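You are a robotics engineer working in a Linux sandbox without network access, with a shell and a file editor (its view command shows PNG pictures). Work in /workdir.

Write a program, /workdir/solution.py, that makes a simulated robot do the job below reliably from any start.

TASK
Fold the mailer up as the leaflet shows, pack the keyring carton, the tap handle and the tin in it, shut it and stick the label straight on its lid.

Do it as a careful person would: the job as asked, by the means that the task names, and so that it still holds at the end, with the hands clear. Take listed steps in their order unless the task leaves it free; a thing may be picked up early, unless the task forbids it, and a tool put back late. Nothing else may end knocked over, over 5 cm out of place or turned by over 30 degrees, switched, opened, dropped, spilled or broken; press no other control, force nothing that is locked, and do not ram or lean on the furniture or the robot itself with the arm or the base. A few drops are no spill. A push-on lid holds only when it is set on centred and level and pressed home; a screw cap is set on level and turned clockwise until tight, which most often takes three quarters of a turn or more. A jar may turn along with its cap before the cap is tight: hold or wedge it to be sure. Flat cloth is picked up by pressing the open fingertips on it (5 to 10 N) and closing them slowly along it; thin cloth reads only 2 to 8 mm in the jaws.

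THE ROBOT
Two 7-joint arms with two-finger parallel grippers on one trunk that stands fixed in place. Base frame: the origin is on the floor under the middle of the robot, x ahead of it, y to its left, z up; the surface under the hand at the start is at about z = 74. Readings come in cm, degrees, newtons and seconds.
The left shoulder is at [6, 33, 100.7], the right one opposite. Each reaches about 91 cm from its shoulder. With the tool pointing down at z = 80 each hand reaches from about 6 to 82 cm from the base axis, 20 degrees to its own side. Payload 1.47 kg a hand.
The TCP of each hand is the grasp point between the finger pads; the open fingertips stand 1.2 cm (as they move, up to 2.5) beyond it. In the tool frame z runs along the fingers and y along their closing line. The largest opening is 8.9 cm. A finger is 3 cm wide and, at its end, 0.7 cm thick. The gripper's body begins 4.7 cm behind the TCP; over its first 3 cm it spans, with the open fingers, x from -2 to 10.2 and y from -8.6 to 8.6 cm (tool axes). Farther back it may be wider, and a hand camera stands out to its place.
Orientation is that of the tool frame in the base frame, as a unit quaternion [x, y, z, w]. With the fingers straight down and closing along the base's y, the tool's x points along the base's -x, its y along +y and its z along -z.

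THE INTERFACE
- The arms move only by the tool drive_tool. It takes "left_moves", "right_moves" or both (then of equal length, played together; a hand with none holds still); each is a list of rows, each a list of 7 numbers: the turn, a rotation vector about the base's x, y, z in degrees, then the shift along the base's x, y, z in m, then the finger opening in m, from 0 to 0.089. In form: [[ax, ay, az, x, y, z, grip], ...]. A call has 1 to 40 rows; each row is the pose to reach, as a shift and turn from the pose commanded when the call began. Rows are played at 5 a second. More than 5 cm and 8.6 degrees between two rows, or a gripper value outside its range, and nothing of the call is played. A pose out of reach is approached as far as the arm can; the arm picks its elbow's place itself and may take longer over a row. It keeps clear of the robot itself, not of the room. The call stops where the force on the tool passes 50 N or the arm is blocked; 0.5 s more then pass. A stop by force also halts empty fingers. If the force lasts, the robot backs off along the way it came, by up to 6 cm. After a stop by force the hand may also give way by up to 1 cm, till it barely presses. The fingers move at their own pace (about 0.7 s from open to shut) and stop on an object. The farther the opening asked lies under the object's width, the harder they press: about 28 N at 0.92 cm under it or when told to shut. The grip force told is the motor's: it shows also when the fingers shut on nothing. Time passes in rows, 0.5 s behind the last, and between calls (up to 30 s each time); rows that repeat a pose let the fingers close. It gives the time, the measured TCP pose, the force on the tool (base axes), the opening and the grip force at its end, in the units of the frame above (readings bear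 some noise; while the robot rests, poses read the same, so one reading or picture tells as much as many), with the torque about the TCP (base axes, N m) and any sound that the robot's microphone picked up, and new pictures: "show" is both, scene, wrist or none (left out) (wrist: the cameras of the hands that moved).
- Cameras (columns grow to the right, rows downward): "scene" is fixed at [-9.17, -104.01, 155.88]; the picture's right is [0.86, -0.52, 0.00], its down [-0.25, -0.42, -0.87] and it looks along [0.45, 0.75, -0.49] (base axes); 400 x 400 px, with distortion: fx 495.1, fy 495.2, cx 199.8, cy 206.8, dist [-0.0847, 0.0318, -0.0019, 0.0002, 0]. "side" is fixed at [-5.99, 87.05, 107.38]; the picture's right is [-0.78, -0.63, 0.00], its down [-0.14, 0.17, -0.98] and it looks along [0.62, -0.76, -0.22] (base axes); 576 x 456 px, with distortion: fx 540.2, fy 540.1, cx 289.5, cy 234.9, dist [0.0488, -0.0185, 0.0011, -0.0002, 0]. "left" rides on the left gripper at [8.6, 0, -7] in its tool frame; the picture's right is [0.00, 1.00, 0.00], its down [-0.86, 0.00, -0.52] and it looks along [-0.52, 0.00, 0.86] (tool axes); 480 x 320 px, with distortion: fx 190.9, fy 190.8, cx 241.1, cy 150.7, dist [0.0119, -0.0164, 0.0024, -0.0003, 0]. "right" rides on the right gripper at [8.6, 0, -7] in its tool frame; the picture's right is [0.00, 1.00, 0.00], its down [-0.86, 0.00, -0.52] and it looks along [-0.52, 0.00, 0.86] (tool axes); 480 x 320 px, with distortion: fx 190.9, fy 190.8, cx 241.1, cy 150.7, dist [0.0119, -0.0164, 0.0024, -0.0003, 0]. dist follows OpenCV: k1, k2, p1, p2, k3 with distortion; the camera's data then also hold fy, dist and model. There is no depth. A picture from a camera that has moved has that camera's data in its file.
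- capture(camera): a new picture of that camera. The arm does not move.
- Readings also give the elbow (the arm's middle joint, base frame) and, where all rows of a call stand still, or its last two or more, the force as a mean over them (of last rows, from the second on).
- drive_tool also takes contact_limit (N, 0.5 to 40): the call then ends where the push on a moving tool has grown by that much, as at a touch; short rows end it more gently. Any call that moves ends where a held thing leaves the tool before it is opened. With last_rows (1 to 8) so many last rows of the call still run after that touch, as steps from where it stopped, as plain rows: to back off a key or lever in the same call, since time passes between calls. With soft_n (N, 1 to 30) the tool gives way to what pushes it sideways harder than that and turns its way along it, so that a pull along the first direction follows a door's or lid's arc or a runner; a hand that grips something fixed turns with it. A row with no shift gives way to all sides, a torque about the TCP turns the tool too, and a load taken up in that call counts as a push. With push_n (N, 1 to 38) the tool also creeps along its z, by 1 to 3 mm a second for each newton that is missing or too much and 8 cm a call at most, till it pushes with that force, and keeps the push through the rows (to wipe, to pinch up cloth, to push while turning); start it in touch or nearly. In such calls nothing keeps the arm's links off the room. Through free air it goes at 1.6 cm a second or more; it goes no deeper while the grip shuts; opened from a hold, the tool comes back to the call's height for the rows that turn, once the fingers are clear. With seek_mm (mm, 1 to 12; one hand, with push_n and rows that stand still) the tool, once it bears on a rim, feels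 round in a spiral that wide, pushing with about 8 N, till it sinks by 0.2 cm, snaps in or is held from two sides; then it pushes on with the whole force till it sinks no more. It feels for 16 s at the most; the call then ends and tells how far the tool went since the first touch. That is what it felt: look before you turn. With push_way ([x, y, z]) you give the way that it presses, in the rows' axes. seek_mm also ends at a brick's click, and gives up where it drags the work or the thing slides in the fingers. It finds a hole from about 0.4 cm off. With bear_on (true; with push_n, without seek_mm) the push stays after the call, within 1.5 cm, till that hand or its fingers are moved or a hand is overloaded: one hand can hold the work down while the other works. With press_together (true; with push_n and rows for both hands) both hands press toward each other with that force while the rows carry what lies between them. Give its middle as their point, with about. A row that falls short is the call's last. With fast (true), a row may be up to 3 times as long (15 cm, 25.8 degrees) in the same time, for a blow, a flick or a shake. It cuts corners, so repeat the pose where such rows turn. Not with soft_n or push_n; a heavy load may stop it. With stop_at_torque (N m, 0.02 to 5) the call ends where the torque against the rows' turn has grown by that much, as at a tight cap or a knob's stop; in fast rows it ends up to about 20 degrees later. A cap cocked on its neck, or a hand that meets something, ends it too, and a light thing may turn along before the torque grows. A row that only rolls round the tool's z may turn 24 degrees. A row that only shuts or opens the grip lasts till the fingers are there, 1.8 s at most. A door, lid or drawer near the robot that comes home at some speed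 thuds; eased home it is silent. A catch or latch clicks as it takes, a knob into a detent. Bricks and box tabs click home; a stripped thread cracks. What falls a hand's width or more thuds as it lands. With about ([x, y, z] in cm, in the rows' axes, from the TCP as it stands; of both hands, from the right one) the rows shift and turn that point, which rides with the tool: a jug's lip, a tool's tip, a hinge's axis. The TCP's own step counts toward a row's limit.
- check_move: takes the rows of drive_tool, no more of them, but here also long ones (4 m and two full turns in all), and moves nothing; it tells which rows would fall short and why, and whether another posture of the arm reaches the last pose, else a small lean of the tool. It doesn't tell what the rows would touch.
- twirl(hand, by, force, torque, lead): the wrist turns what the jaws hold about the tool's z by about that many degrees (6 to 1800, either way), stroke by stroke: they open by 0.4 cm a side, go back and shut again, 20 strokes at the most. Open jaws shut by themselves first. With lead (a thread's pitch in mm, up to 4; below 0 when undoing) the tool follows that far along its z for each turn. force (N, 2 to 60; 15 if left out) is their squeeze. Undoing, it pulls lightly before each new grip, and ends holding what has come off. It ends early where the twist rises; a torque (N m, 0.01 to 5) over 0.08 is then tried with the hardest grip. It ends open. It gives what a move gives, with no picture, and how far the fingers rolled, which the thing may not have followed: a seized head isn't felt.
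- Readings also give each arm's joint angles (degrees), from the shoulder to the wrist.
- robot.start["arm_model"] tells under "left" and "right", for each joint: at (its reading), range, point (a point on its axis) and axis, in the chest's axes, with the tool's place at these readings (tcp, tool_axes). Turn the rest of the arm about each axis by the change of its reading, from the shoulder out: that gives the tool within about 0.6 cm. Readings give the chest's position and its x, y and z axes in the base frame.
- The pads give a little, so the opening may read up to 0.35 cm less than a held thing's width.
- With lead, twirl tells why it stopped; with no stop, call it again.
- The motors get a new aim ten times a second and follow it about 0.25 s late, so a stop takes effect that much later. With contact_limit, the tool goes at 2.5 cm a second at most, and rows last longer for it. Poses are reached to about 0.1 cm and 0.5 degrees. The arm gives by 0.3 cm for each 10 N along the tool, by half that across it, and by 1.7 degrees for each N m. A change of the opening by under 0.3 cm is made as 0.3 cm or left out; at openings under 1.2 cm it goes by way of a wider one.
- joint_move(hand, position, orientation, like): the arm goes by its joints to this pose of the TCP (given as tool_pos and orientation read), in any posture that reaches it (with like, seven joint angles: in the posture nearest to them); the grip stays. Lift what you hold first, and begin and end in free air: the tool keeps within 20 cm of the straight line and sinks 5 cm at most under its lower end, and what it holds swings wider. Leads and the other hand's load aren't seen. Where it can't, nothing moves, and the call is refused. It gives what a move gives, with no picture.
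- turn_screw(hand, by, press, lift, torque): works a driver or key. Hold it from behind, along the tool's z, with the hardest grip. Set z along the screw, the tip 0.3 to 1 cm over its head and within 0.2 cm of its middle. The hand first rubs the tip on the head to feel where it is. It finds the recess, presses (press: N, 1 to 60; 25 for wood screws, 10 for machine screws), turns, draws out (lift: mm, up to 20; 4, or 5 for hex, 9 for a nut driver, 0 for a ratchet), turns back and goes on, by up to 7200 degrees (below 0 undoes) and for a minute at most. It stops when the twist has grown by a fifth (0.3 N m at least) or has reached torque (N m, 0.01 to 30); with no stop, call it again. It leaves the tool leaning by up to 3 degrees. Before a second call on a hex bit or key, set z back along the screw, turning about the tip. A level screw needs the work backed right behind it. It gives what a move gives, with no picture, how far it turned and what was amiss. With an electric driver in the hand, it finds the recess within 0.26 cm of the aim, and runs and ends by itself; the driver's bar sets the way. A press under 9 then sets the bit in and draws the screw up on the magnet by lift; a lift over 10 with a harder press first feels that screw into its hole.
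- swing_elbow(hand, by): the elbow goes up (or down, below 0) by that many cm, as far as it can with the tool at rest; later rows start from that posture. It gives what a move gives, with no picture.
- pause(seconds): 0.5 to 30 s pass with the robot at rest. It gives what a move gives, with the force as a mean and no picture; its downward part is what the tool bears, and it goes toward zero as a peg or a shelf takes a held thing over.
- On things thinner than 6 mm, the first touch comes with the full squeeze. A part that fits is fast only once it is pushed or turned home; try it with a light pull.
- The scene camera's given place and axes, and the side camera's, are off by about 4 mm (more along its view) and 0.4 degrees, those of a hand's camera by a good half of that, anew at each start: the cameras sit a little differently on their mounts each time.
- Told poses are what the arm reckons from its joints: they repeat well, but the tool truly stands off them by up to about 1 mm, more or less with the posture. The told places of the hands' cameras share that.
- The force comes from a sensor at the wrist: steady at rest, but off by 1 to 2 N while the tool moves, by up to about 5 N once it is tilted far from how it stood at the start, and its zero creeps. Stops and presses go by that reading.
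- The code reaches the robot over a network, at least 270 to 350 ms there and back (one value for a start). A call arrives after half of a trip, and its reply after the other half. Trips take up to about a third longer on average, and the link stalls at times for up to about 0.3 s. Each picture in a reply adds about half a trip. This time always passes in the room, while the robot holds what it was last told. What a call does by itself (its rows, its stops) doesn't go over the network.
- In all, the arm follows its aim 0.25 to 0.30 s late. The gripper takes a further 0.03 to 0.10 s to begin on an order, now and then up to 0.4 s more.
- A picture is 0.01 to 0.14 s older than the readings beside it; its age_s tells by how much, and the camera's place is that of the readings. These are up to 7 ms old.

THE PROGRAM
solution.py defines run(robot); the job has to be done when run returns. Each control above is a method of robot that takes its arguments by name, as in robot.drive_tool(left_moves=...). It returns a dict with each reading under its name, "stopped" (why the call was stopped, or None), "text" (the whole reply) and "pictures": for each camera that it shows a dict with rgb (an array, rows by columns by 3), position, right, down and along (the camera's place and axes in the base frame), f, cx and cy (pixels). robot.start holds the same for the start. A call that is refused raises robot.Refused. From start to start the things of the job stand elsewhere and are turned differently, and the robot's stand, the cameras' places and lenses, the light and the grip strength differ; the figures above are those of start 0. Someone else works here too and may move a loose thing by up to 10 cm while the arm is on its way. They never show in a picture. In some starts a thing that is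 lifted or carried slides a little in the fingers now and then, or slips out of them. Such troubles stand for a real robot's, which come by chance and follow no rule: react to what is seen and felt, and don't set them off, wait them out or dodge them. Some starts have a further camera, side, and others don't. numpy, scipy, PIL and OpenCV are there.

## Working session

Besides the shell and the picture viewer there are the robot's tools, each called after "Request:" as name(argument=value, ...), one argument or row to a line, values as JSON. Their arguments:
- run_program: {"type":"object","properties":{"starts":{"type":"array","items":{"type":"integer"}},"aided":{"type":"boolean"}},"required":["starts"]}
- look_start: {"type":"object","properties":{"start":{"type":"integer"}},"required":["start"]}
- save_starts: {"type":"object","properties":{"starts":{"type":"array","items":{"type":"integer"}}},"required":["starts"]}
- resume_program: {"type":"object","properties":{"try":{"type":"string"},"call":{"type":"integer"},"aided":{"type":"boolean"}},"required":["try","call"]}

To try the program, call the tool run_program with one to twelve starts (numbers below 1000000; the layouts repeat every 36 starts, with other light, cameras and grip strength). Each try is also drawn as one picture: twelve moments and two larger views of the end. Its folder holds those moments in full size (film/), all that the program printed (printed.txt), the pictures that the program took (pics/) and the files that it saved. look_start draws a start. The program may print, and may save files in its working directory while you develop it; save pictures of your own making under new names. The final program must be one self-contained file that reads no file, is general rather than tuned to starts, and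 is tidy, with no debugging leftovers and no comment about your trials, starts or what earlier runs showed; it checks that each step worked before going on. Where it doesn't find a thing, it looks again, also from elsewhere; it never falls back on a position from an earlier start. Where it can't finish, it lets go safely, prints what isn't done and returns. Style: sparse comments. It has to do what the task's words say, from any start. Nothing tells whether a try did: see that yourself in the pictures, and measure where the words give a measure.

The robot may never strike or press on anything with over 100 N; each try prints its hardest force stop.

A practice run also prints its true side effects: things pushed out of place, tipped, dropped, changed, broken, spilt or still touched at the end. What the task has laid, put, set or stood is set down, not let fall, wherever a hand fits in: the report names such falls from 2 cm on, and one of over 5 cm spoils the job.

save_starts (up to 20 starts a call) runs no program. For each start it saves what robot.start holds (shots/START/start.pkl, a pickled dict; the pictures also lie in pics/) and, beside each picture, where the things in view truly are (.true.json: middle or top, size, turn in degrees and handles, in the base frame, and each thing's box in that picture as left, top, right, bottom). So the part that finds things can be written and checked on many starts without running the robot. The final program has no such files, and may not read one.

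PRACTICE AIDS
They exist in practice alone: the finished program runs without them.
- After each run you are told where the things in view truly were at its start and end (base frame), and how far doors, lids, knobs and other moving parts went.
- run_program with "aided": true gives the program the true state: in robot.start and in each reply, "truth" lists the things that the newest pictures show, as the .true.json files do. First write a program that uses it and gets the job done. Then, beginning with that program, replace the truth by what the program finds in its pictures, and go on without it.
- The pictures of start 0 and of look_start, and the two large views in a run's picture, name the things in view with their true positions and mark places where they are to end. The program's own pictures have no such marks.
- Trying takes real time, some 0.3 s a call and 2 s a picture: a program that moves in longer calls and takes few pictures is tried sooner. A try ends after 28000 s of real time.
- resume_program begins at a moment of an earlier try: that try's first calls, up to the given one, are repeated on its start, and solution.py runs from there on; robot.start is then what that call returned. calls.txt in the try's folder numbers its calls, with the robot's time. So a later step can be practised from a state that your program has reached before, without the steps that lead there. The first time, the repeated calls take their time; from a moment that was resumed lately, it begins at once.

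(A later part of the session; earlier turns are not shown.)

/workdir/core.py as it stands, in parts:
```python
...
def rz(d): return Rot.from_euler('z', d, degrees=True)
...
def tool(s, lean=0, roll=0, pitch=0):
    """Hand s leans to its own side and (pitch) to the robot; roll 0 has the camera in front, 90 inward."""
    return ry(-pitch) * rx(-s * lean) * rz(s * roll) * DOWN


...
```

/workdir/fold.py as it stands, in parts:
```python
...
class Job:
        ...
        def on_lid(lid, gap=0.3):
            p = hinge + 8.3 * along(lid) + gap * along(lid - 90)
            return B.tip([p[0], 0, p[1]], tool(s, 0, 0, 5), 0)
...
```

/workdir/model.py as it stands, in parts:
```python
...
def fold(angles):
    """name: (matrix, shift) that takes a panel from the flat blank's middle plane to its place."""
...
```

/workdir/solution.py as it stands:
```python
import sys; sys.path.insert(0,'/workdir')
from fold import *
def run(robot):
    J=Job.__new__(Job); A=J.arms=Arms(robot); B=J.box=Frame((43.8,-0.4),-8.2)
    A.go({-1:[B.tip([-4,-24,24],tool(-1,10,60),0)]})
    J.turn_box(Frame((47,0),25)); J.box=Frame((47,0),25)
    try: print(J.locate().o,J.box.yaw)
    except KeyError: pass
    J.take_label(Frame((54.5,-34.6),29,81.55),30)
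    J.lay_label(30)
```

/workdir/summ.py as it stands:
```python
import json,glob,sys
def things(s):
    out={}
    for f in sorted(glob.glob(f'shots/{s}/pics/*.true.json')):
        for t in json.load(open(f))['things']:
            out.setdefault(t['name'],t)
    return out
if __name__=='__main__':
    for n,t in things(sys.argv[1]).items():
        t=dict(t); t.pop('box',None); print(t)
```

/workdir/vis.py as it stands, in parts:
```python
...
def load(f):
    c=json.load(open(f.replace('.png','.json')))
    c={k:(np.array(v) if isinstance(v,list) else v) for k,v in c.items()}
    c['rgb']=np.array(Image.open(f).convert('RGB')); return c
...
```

Request:
resume_program(
  try="runs/042_start0",
  call=251,
  aided=true,
)

```text
start 0: the program ran to its end; ended at 597 s after 52 calls; force stops 0; side effects: none; picture: runs/046_start0/film.png
truly, at the start (base frame, cm): mailer middle [41.9, -0.4, 74.1], turned -100.0 degrees; keyring carton middle [64.9, 17.5, 74.8], turned 1.0 degrees; mailer inside top [42.3, -0.4, 74.3], turned -100.0 degrees; tap handle middle [52.5, 32.3, 74.9], turned 118.0 degrees; tin middle [35.6, 27.1, 74.9], turned 21.0 degrees; label middle [54.5, -34.6, 81.6], turned -61.0 degrees; mailer right outer wall middle [39.7, -12.9, 74.1], turned to -0.0 degrees (shut 90.0, open 0.0); mailer left inner wall middle [45.3, 19.5, 74.1], turned to -0.0 degrees (shut 90.0, open 0.0); mailer right front ear middle [31.7, -10.0, 74.1], turned to -0.0 degrees (shut 90.0, open 0.0); mailer right wall top middle [39.0, -16.6, 74.1], turned to -0.0 degrees (shut 90.0, open 0.0); mailer right inner wall middle [38.4, -20.2, 74.1], turned to -0.0 degrees (shut 90.0, open 0.0); mailer left wall top middle [44.7, 15.9, 74.1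], turned to -0.0 degrees (shut 90.0, open 0.0); mailer right back ear middle [48.2, -12.9, 74.1], turned to 0.0 degrees (shut 90.0, open 0.0); mailer front wall middle [33.5, 1.1, 74.1], turned to 0.0 degrees (shut 90.0, open 0.0); mailer back wall middle [50.3, -1.8, 74.1], turned to -0.0 degrees (shut 90.0, open 0.0); mailer left outer wall middle [44.1, 12.2, 74.1], turned to -0.0 degrees (shut 90.0, open 0.0)
truly, at the end (base frame, cm): mailer middle [46.7, -0.5, 74.1], turned -83.0 degrees; label middle [47.2, -2.5, 80.9], turned -84.0 degrees; mailer lid middle [46.7, -0.5, 80.7], turned to 91.5 degrees (shut 90.0, open 0.0); mailer right wall top middle [47.7, -9.5, 80.9], turned to 92.2 degrees (shut 90.0, open 0.0); mailer right outer wall middle [47.7, -9.8, 77.6], turned to 89.6 degrees (shut 90.0, open 0.0); mailer right lid wing middle [47.8, -8.3, 78.2], turned to 96.5 degrees (shut 90.0, open 0.0); mailer right inner wall middle [47.7, -9.1, 77.6], turned to 87.1 degrees (shut 90.0, open 0.0); mailer left wall top middle [45.6, 8.5, 80.9], turned to 91.4 degrees (shut 90.0, open 0.0); mailer back wall middle [51.7, 0.1, 77.6], turned to 91.1 degrees (shut 90.0, open 0.0); mailer tuck flap middle [41.8, -1.1, 77.4], turned to 88.1 degrees (shut 90.0, open 0.0); mailer front wall middle [41.5, -1.1, 77.5], turned to 89.3 degrees (shut 90.0, open 0.0); mailer left lid wing middle [45.9, 7.4, 78.2], turned to 95.0 degrees (shut 90.0, open 0.0); mailer left inner wall middle [45.6, 8.1, 77.6], turned to 88.0 degrees (shut 90.0, open 0.0); mailer left outer wall middle [45.6, 8.8, 77.6], turned to 89.6 degrees (shut 90.0, open 0.0); mailer left front ear middle [42.7, 8.1, 77.4], turned to 89.5 degrees (shut 90.0, open 0.0); label feeder middle [59.9, -31.7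, 77.7], turned -61.0 degrees
truly, parts that move: mailer right outer wall turns from 90 (shut) to 0 (open) degrees: -0 at the start, -0 to 89.6 on the way, 89.6 at the end; mailer left inner wall turns from 90 (shut) to 0 (open) degrees: -0 at the start, -0 to 88 on the way, 88 at the end; mailer right front ear turns from 90 (shut) to 0 (open) degrees: -0 at the start, -0 to -0 on the way, -0 at the end; mailer right wall top turns from 90 (shut) to 0 (open) degrees: -0 at the start, -0 to 92.3 on the way, 92.2 at the end; mailer right inner wall turns from 90 (shut) to 0 (open) degrees: -0 at the start, -0 to 87.1 on the way, 87.1 at the end; mailer left wall top turns from 90 (shut) to 0 (open) degrees: -0 at the start, -0 to 91.4 on the way, 91.4 at the end; mailer right back ear turns from 90 (shut) to 0 (open) degrees: 0 at the start, 0 to 0 on the way, 0 at the end; mailer front wall turns from 90 (shut) to 0 (open) degrees: 0 at the start, 0 to 89.3 on the way, 89.3 at the end
530 on lid L1,1,7 R-0,-0,0 FW=89 LFE=90 LIW=88 LLW=95 LOW=90 LWT=91 L=92 RIW=87 ROW=90 RWT=92 TF=88 
533 turned L-2,-0,7 R-0,-0,0  
[46.55 -0.5  74.  ] 6.441600099335048
at L0,0,-0 R-0,-0,-0 2.39 ([54.5, -34.6, 81.6], 29.0, 0, [81.5, 81.6])
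shut L-0,0,-0 R-2,-1,5 0.08 ([54.5, -34.6, 81.9], 29.0, 0, [81.5, 82.2])
peel 0.5 L-0,0,-0 R1,0,1 0.04 ([54.5, -34.5, 82.2], 28.0, 0, [81.5, 82.8])
peel 1 L-0,0,-0 R0,0,0 0.04 ([54.4, -34.3, 82.5], 29.0, 6, [81.5, 83.6])
peel 1.8 L-0,0,-0 R-0,-0,0 0.04 ([54.2, -34.0, 83.1], 28.0, 18, [81.5, 84.6])
peel 3 L-0,0,-0 R-0,-0,0 0.04 ([53.9, -33.5, 83.7], 28.0, 27, [81.5, 85.8])
peel 4.4 L-0,0,-0 R-0,-0,-0 0.04 ([53.7, -33.1, 84.3], 28.0, 39, [81.5, 87.2])
peel 7 L-0,0,-0 R-0,-0,-0 0.04 ([53.8, -33.3, 86.4], 28.0, 50, [83.1, 89.8])
up L-0,0,-0 R0,-0,0 0.04 ([52.4, -36.9, 91.4], 28.0, 50, [88.1, 94.8])
above L0,0,-0 R0,-0,-0 0.04 ([47.1, -1.9, 88.9], 6.0, 51, [85.5, 92.3])
lay 5.5 L0,0,-0 R0,-0,0 0.04 ([47.0, -1.6, 84.4], 6.0, 50, [81.0, 87.8])
lay 4.5 L-0,1,-0 R-0,-0,-0 0.04 ([47.0, -1.5, 83.9], 6.0, 40, [81.0, 86.7])
lay 3.2 L-0,0,-0 R0,-0,0 0.04 ([47.1, -1.8, 83.2], 6.0, 28, [81.0, 85.4])
lay 2.2 L-0,0,-0 R-0,-0,0 0.04 ([47.1, -2.1, 82.7], 6.0, 21, [81.0, 84.4])
lay 1.5 L0,0,-0 R0,0,0 0.04 ([47.1, -2.2, 82.3], 6.0, 14, [81.0, 83.6])
lay 1.1 L-0,0,-0 R0,0,0 0.04 ([47.2, -2.2, 82.0], 6.0, 6, [81.0, 83.1])
held L-2,1,7 R2,-1,0 0.04 ([47.2, -2.3, 82.0], 6.0, 11, [80.9, 83.2])
open L-2,1,6 R-1,-0,0 1.41 ([47.2, -2.3, 81.9], 5.0, 15, [80.8, 83.1])
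back 0.7 L-2,1,7 R0,-0,0 1.41 ([47.2, -2.4, 81.8], 5.0, 16, [80.8, 82.9])
back 1.5 L-2,0,7 R-0,-0,-0 1.41 ([47.2, -2.5, 81.5], 5.0, 12, [80.8, 82.1])
back 3 L-2,1,7 R-0,-0,0 1.41 ([47.2, -2.5, 81.2], 5.0, 8, [80.8, 81.7])
back 6 L-2,0,6 R-0,-0,0 1.41 ([47.2, -2.5, 81.0], 5.0, 4, [80.8, 81.3])
off L0,0,-0 R0,-0,0 1.41 ([47.2, -2.5, 80.9], 6.0, 3, [80.8, 81.1])
```

```bash
cd /workdir && python3 - <<'E'
from PIL import Image, ImageDraw
import glob
M=Image.new('RGB',(1440,1000))
fs=sorted(glob.glob('runs/046_start0/pics/*_right.png'))
print(fs)
for k,f in enumerate([fs[i] for i in (-9,-8,-6,-3,-2,-1)]): M.paste(Image.open(f),(480*(k%3),320*(k//3)))
fs=sorted(glob.glob('runs/046_start0/pics/*_side.png'))
for k,f in enumerate([fs[i] for i in (-7,-4,-2,-1)]): M.paste(Image.open(f).crop((270,190,430,350)).resize((360,360),Image.LANCZOS),(360*k,640))
M.save('/tmp/m.png')
E
```

```text
['runs/046_start0/pics/315_right.png', 'runs/046_start0/pics/318_right.png', 'runs/046_start0/pics/321_right.png', 'runs/046_start0/pics/324_right.png', 'runs/046_start0/pics/328_right.png', 'runs/046_start0/pics/334_right.png', 'runs/046_start0/pics/349_right.png', 'runs/046_start0/pics/360_right.png']Traceback (most recent call last):
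  File "<stdin>", line 6, in <module>
IndexError: list index out of range
```

View /tmp/m.png

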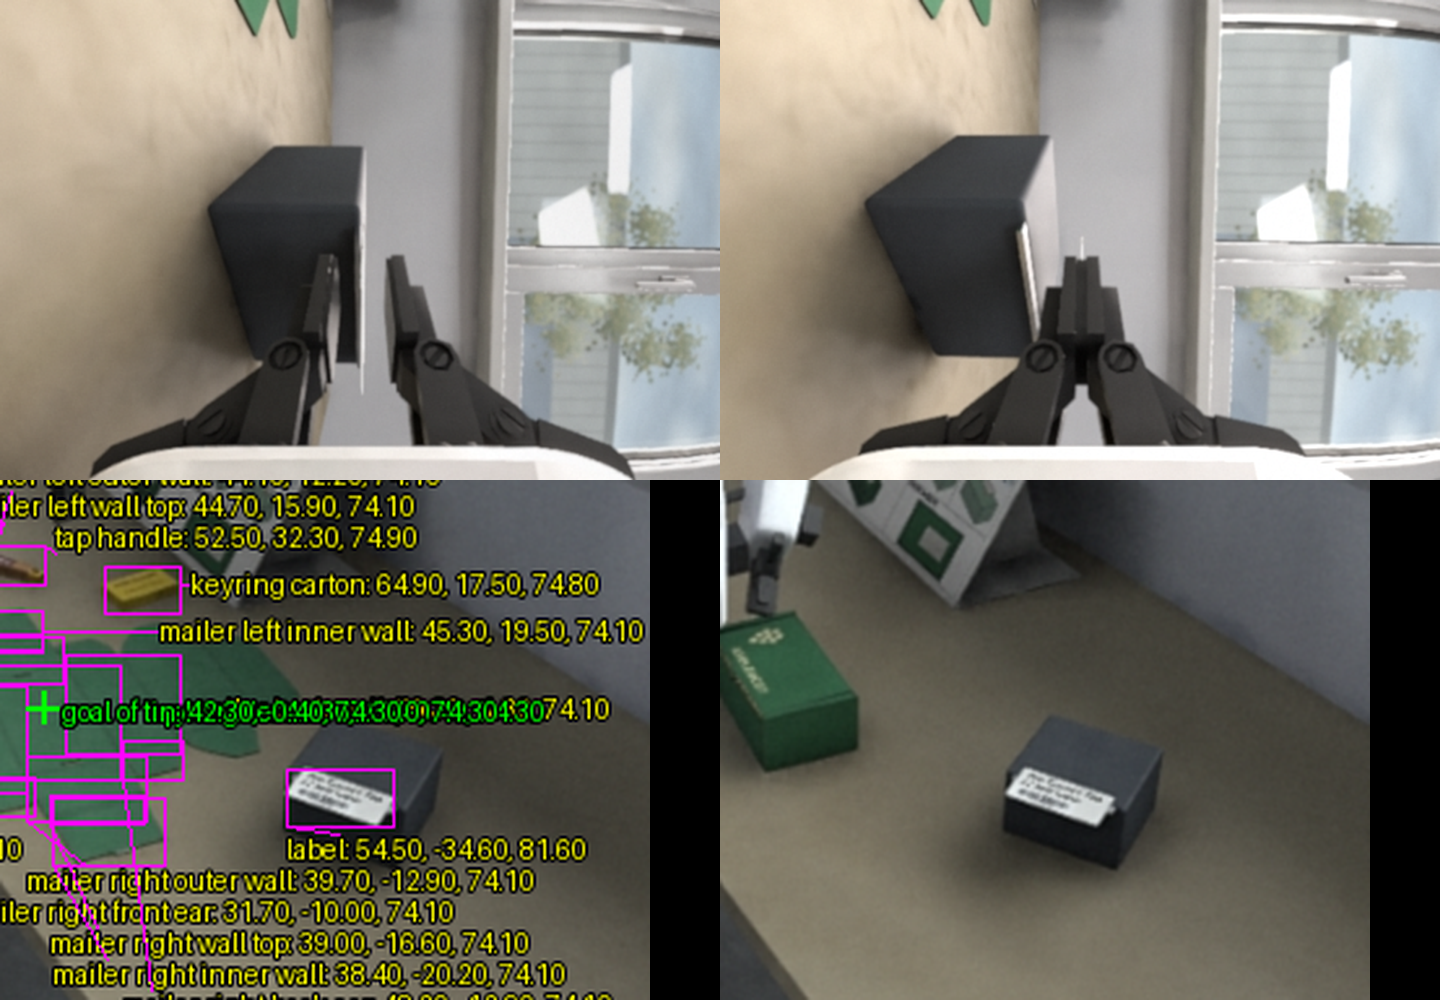

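```bash
cd /workdir && python3 - <<'E'
from PIL import Image, ImageDraw
import glob
M=Image.new('RGB',(1440,1000))
fs=sorted(glob.glob('runs/046_start0/pics/*_right.png'))
for k,f in enumerate([fs[i] for i in (0,1,4,5,6,7)]): M.paste(Image.open(f),(480*(k%3),320*(k//3)))
fs=sorted(glob.glob('runs/046_start0/pics/*_side.png'))
for k,f in enumerate([fs[i] for i in (-7,-4,-2,-1)]): M.paste(Image.open(f).crop((270,190,430,350)).resize((360,360),Image.LANCZOS),(360*k,640))
M.save('/tmp/m.png')
E
```

```text
(no output)
```

View /tmp/m.png

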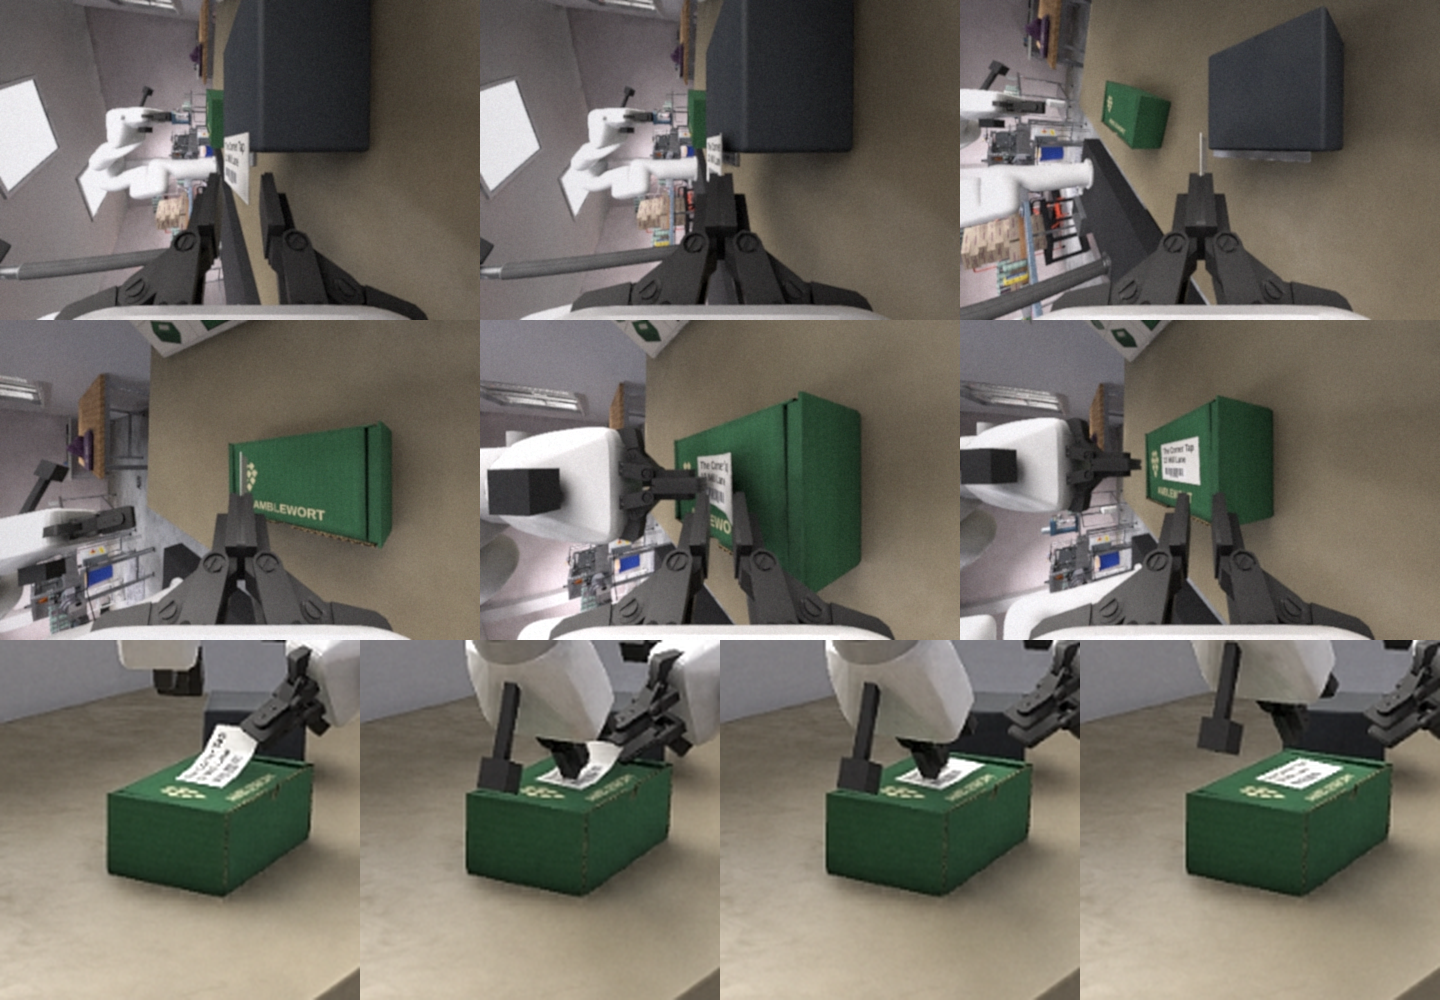

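```bash
cd /workdir && mkdir -p keep && cp core.py fold.py keep/
ls runs/046_start0/pics | head -8; python3 - <<'E'
import json,glob
from summ import things
import numpy as np
names=set()
for s in range(36): names|=set(things(s))
print([n for n in names if 'mailer' not in n])
for s in range(36):
    T=things(s); print(s,*[f"{n[:4]}{T[n]['centre'][:2]},{T[n]['yaw']:.0f}" for n in ('keyring carton','tap handle','tin','leaflet') if n in T])
import pickle; P=pickle.load(open('poses.pkl','rb')); print(type(P),list(P.items())[:1] if isinstance(P,dict) else P[:1])
E
```

```text
312_side.json
312_side.png
315_right.json
315_right.png
316_side.json
316_side.png
318_right.json
318_right.png
['keyring carton', 'label', 'tin', 'label feeder', 'tap handle']
0 keyr[64.9, 17.5],1 tap [52.5, 32.3],118 tin[35.6, 27.1],21
1 keyr[53.1, 44.8],-97 tap [60.2, 21.6],-161 tin[42.0, 24.7],-23
2 keyr[64.0, 29.5],-45 tap [33.8, 48.0],-89 tin[57.4, 48.0],-148
3 keyr[60.6, 46.0],128 tap [77.8, 49.0],-71 tin[83.6, 36.9],-82
4 keyr[61.1, 38.3],94 tap [48.4, 38.0],-110 tin[35.4, 27.7],90
5 keyr[45.1, 40.4],-98 tap [36.4, 26.4],-68 tin[56.5, 41.8],4
6 keyr[67.0, 23.9],77 tap [55.5, 22.9],61 tin[81.8, 26.1],96
7 keyr[70.0, 27.2],-178 tap [60.5, 17.7],100 tin[52.2, 26.8],-50
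8 keyr[45.3, 33.2],26 tap [35.3, 21.1],70 tin[55.1, 40.8],-163
9 keyr[74.9, 39.1],-81 tap [55.7, 21.9],49 tin[55.7, 34.2],52
10 keyr[59.7, 43.7],33 tap [65.8, 30.8],-15 tin[34.0, 43.7],114
11 keyr[61.5, 28.3],-3 tap [46.3, 40.0],150 tin[46.9, 51.6],59
12 keyr[63.5, 31.7],89 tap [31.6, 21.3],-103 tin[49.2, 30.5],-37
13 keyr[78.0, 8.1],130 tap [62.8, 6.7],-32 tin[71.9, 27.9],-97
14 keyr[77.4, 22.9],8 tap [72.6, 10.0],-169 tin[57.0, 21.7],-34
15 keyr[62.4, 24.8],-9 tap [35.5, 32.9],-113 tin[51.9, 33.7],73
16 keyr[73.6, 27.9],82 tap [57.6, 43.0],-43 tin[44.3, 34.0],143
17 keyr[70.0, 35.8],107 tap [48.7, 38.3],-14 tin[60.8, 41.9],-84
18 keyr[60.9, 45.2],-44 tap [42.2, 46.8],-79 tin[51.5, 33.9],-31
19 keyr[70.3, 28.2],-60 tap [52.6, 32.6],124 tin[45.9, 13.3],172
20 keyr[61.8, 33.7],-31 tap [41.3, 35.8],-96 tin[63.2, 45.6],-70
21 keyr[76.7, 32.1],83 tap [56.7, 27.3],-171 tin[53.8, 19.8],-113
22 keyr[60.2, 35.3],62 tap [48.8, 19.8],10 tin[49.2, 36.9],-173
23 keyr[59.4, 43.5],-118 tap [47.6, 30.6],-88 tin[70.9, 24.1],142
24 keyr[74.3, 19.4],-31 tap [49.0, 35.2],17 tin[56.3, 21.4],36
25 keyr[58.1, 32.5],125 tap [36.6, 16.6],168 tin[63.0, 15.9],-27
26 keyr[59.2, 46.0],84 tap [46.1, 39.3],-48 tin[67.8, 37.1],-59
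27 keyr[67.6, 44.2],149 tap [45.5, 28.0],1 tin[50.4, 43.6],-62
28 keyr[72.2, 29.1],124 tap [57.9, 24.9],-131 tin[79.4, 15.1],-32
29 keyr[68.6, 13.3],-54 tap [47.3, 17.8],-90 tin[61.3, 31.6],91
30 keyr[62.2, 35.0],60 tap [45.6, 30.2],-73 tin[41.7, 16.9],2
31 keyr[55.4, 14.2],160 tap [43.5, 13.3],-98 tin[60.5, 28.1],-92
32 keyr[68.2, 42.8],-146 tap [42.4, 39.0],-132 tin[54.4, 45.1],-103
33 keyr[44.5, 32.4],10 tap [76.6, 33.9],133 tin[57.1, 40.0],-171
34 keyr[72.6, 41.0],-171 tap [58.4, 44.9],-45 tin[44.3, 38.9],-38
35 keyr[74.3, 12.3],-136 tap [55.4, 22.1],-75 tin[46.3, 15.3],63
<class 'dict'> [(0, (array([41.9, -0.4]), np.float64(-9.904084664351199)))]
```

```bash
cd /workdir && ls && cat core.py
```

```text
__pycache__
arm.py
blank_avg.png
core.py
crop.py
dev.py
fold.py
geo.py
keep
model.py
mont.py
pics
poses.pkl
runs
shots
solution.py
start0
summ.py
vis.py
import re

import numpy as np
from scipy.spatial.transform import Rotation as Rot

TABLE = 74.0
HAND = {1: 'left', -1: 'right'}
DOWN = Rot.from_quat([0, 1, 0, 0])
UP = np.array([0, 0, 1.0])
CARD = 0.27
HALF_U, HALF_V, EAR_V, WALL = 5.15, 9.33, 9.0, 6.83
OUTER, TOP, INNER, LID, FLAP = 6.79, 0.7, 6.58, 9.94, 6.08


def rx(d): return Rot.from_euler('x', d, degrees=True)
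def ry(d): return Rot.from_euler('y', d, degrees=True)
def rz(d): return Rot.from_euler('z', d, degrees=True)
def cos(d): return np.cos(np.radians(d))
def sin(d): return np.sin(np.radians(d))
def ray(d): return np.array([cos(d), sin(d)])
def wrap(d, period=360): return (d + period / 2) % period - period / 2
def ramp(x, x0, x1, y0, y1): return float(np.interp(x, [x0, x1], [y0, y1]))


def tool(s, lean=0, roll=0, pitch=0):
    """Hand s leans to its own side and (pitch) to the robot; roll 0 has the camera in front, 90 inward."""
    return ry(-pitch) * rx(-s * lean) * rz(s * roll) * DOWN


def tip_length(grip):
    return float(np.interp(grip, [0, 3, 6, 7.5, 8.9], [2.45, 2.47, 2.08, 1.72, 1.2]))


def log(r, rows):
    import json
    with open('joints.jsonl', 'a') as f:
        f.write(json.dumps({'t': r['clock'], 'q': {s: r[HAND[s] + '_joint angles'] for s in HAND}, 'rows': {s: [[*p, *R.as_quat(), g] for p, R, g in w[:40]] for s, w in rows.items()}}) + '\n')


class Frame:
    def __init__(self, origin, yaw, z=TABLE):
        self.o = np.array([origin[0], origin[1], z], float)
        self.yaw = yaw
        self.R = rz(yaw)

    def at(self, p): return self.o + self.R.apply(p)
    def local(self, p): return self.R.inv().apply(np.asarray(p, float) - self.o)

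    def tip(self, p, R, grip=0, x=0, y=0):
        """The pose that puts the point (x, y) of the fingertips' plane at p."""
        R = self.R * R
        return self.at(p) - R.apply([x, y, tip_length(grip)]), R, grip


class Chain:
    """An arm's kinematics. Like the robot, it follows the tool with the least joint motion."""

    def __init__(self, model, chest):
        self.at, self.limits = np.array(model['at']), np.array(model['range'])
        self.points, self.axes = np.array(model['point']) + chest, np.array(model['axis'])
        self.tcp, self.turn = np.array(model['tcp']) + chest, Rot.from_matrix(np.array(model['tool_axes']).T).as_matrix()

    def place(self, q):
        M, t, points, axes = np.eye(3), np.zeros(3), [], []
        for p, a, turn in zip(self.points, self.axes, Rot.from_rotvec(self.axes * np.radians(q - self.at)[:, None]).as_matrix()):
            points.append(M @ p + t)
            axes.append(M @ a)
            M, t = M @ turn, t + M @ (p - turn @ p)
        return M @ self.tcp + t, M @ self.turn, np.array(points), np.array(axes)

    def reach(self, q, pose, steps=12):
        goal = pose[1].as_matrix()
        for _ in range(steps):
            p, M, points, axes = self.place(q)
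            error = np.r_[(pose[0] - p) / 25, Rot.from_matrix(goal @ M.T).as_rotvec()]
            if np.linalg.norm(error) < 2e-3:
                return q, True
            J = np.r_[np.cross(axes, p - points).T / 25, axes.T]
            change = J.T @ np.linalg.solve(J @ J.T + 1e-4 * np.eye(6), error)
            q = q + np.degrees(change * min(1, 0.3 / np.abs(change).max()))
        return q, False

    def follow(self, q, way):
        """The joints at the way's end, and the least room that they have on it, in degrees."""
        room = 90
        for pose in way:
            q, there = self.reach(q, pose)
            room = min(room, *(q - self.limits[:, 0]), *(self.limits[:, 1] - q), 90 if there else -90)
        return q, room


class Arms:
    def __init__(self, robot):
        self.robot, self.last = robot, robot.start
        self.cmd, self.loaded = {}, False
        import pickle; model = robot.start.get('arm_model') or pickle.load(open('/workdir/shots/0/start.pkl', 'rb'))['arm_model']
        self.chains = {s: Chain(model[HAND[s]], robot.start['chest position']) for s in HAND}
        for s in HAND:
            self.cmd[s] = (*self.pose(s), min(8.9, self.opening(s)))

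    def pose(self, s):
        return np.array(self.last[HAND[s] + '_tool_pos'], float), Rot.from_quat(self.last[HAND[s] + '_orientation'])

    def force(self, s): return np.array(self.last[HAND[s] + '_ft_force'], float)
    def opening(self, s): return float(self.last[HAND[s] + '_opening'])
    def sync(self, s): self.cmd[s] = (*self.pose(s), self.cmd[s][2])

    def shifted(self, s, d, grip=None):
        p, R, g = self.cmd[s]
        return p + d, R, g if grip is None else grip

    def joints(self, s): return np.array(self.last[HAND[s] + '_joint angles'], float)

    def travel(self, s, goal, **options):
        """Straight through free air, rolling the way round that keeps the joints off their stops."""
        def split(R):
            z = R.apply(UP)
            axis = np.cross(-UP, z)
            tilt = axis / max(np.linalg.norm(axis), 1e-9) * np.arccos(np.clip(-z[2], -1, 1))
            x = Rot.from_rotvec(-tilt).apply(R.apply([-1, 0, 0]))
            return tilt, np.degrees(np.arctan2(x[1], x[0]))
        (p0, R0, g0), (p1, R1, g1) = self.cmd[s], goal
        (tilt0, roll0), (tilt1, roll1) = split(R0), split(R1)
        turn = wrap(roll1 - roll0)
        ways = [[(p0 + (p1 - p0) * t, Rot.from_rotvec(tilt0 + (tilt1 - tilt0) * t) * rz(roll0 + a * t) * DOWN, g0 + (g1 - g0) * t)
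                 for t in np.arange(1, 13) / 12] for a in (turn, turn - np.copysign(360, turn))]
        way = max(ways, key=lambda w: min(self.chains[s].follow(self.joints(s), w)[1], 10))
        return self.go({s: way[2::3]}, **options)

    def rows(self, ways, step, turn):
        rows, now = {s: [] for s in ways}, {s: self.cmd[s] for s in ways}
        for k in range(max(map(len, ways.values()))):
            goal = {s: w[min(k, len(w) - 1)] for s, w in ways.items()}
            spin = {s: (goal[s][1] * now[s][1].inv()).as_rotvec() for s in ways}
            n = max(max(np.linalg.norm(goal[s][0] - now[s][0]) / step, np.degrees(np.linalg.norm(spin[s])) / turn)
                    for s in ways)
            n = max(1, int(np.ceil(n - 1e-6)))
            for s in ways:
                (p0, R0, g0), (p1, _, g1) = now[s], goal[s]
                rows[s] += [(p0 + (p1 - p0) * t, Rot.from_rotvec(spin[s] * t) * R0, g0 + (g1 - g0) * t)
                            for t in np.arange(1, n + 1) / n]
            now = goal
        return rows

    def go(self, ways, step=4.0, turn=8.4, dwell=0, show=None, **options):
        """Drives through {hand: [(position, rotation, grip), ...]}; False where the move was cut short."""
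        rows = {s: r + r[-1:] * dwell for s, r in self.rows(ways, step, turn).items()}
        while True:
            count = len(next(iter(rows.values())))
            args = dict(options, show=show) if show and count <= 40 else dict(options)
            for s in rows:
                p0, R0, _ = self.cmd[s]
                args[HAND[s] + '_moves'] = [
                    [*np.degrees((R * R0.inv()).as_rotvec()).tolist(), *((p - p0) / 100).tolist(),
                     float(np.clip(g / 100, 0, 0.089))] for p, R, g in rows[s][:40]]
            self.last = self.robot.drive_tool(**args)
            log(self.last, rows)
            for l in self.last['text'].split('\n'):
                if not l.startswith(('left', 'right', 'truth', 'chest', 'clock', 'stop')) and l: print('  >>', l[:120])
            stopped, before = self.last['stopped'], dict(self.cmd)
            if not stopped and 'out of reach' not in self.last['text']:
                for s in rows:
                    self.cmd[s] = rows[s][:40][-1]
                    if 'push_n' in options:
                        self.sync(s)
                if count <= 40:
                    return True
                rows = {s: r[40:] for s, r in rows.items()}
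                continue
            done = re.search(r'row (\d+)', stopped or self.last['text'].split('out of reach')[1])
            done = min(int(done.group(1)) if done else 1, count) - 1
            for s in rows:
                self.cmd[s] = rows[s][done]
            for s in (HAND if stopped else rows):
                self.sync(s)
            if stopped and 'left the tool' in stopped and not self.loaded:
                ways = {s: rows[s][done:] if s in rows else [before[s]] for s in HAND}
                rows = self.rows(ways, step, turn)
                continue
            if stopped and 'as much as was asked' in stopped:
                return False
            print('CUT', stopped, [l[:200] for l in self.last['text'].split('\n') if 'out of reach' in l])
            raise SystemExit
```

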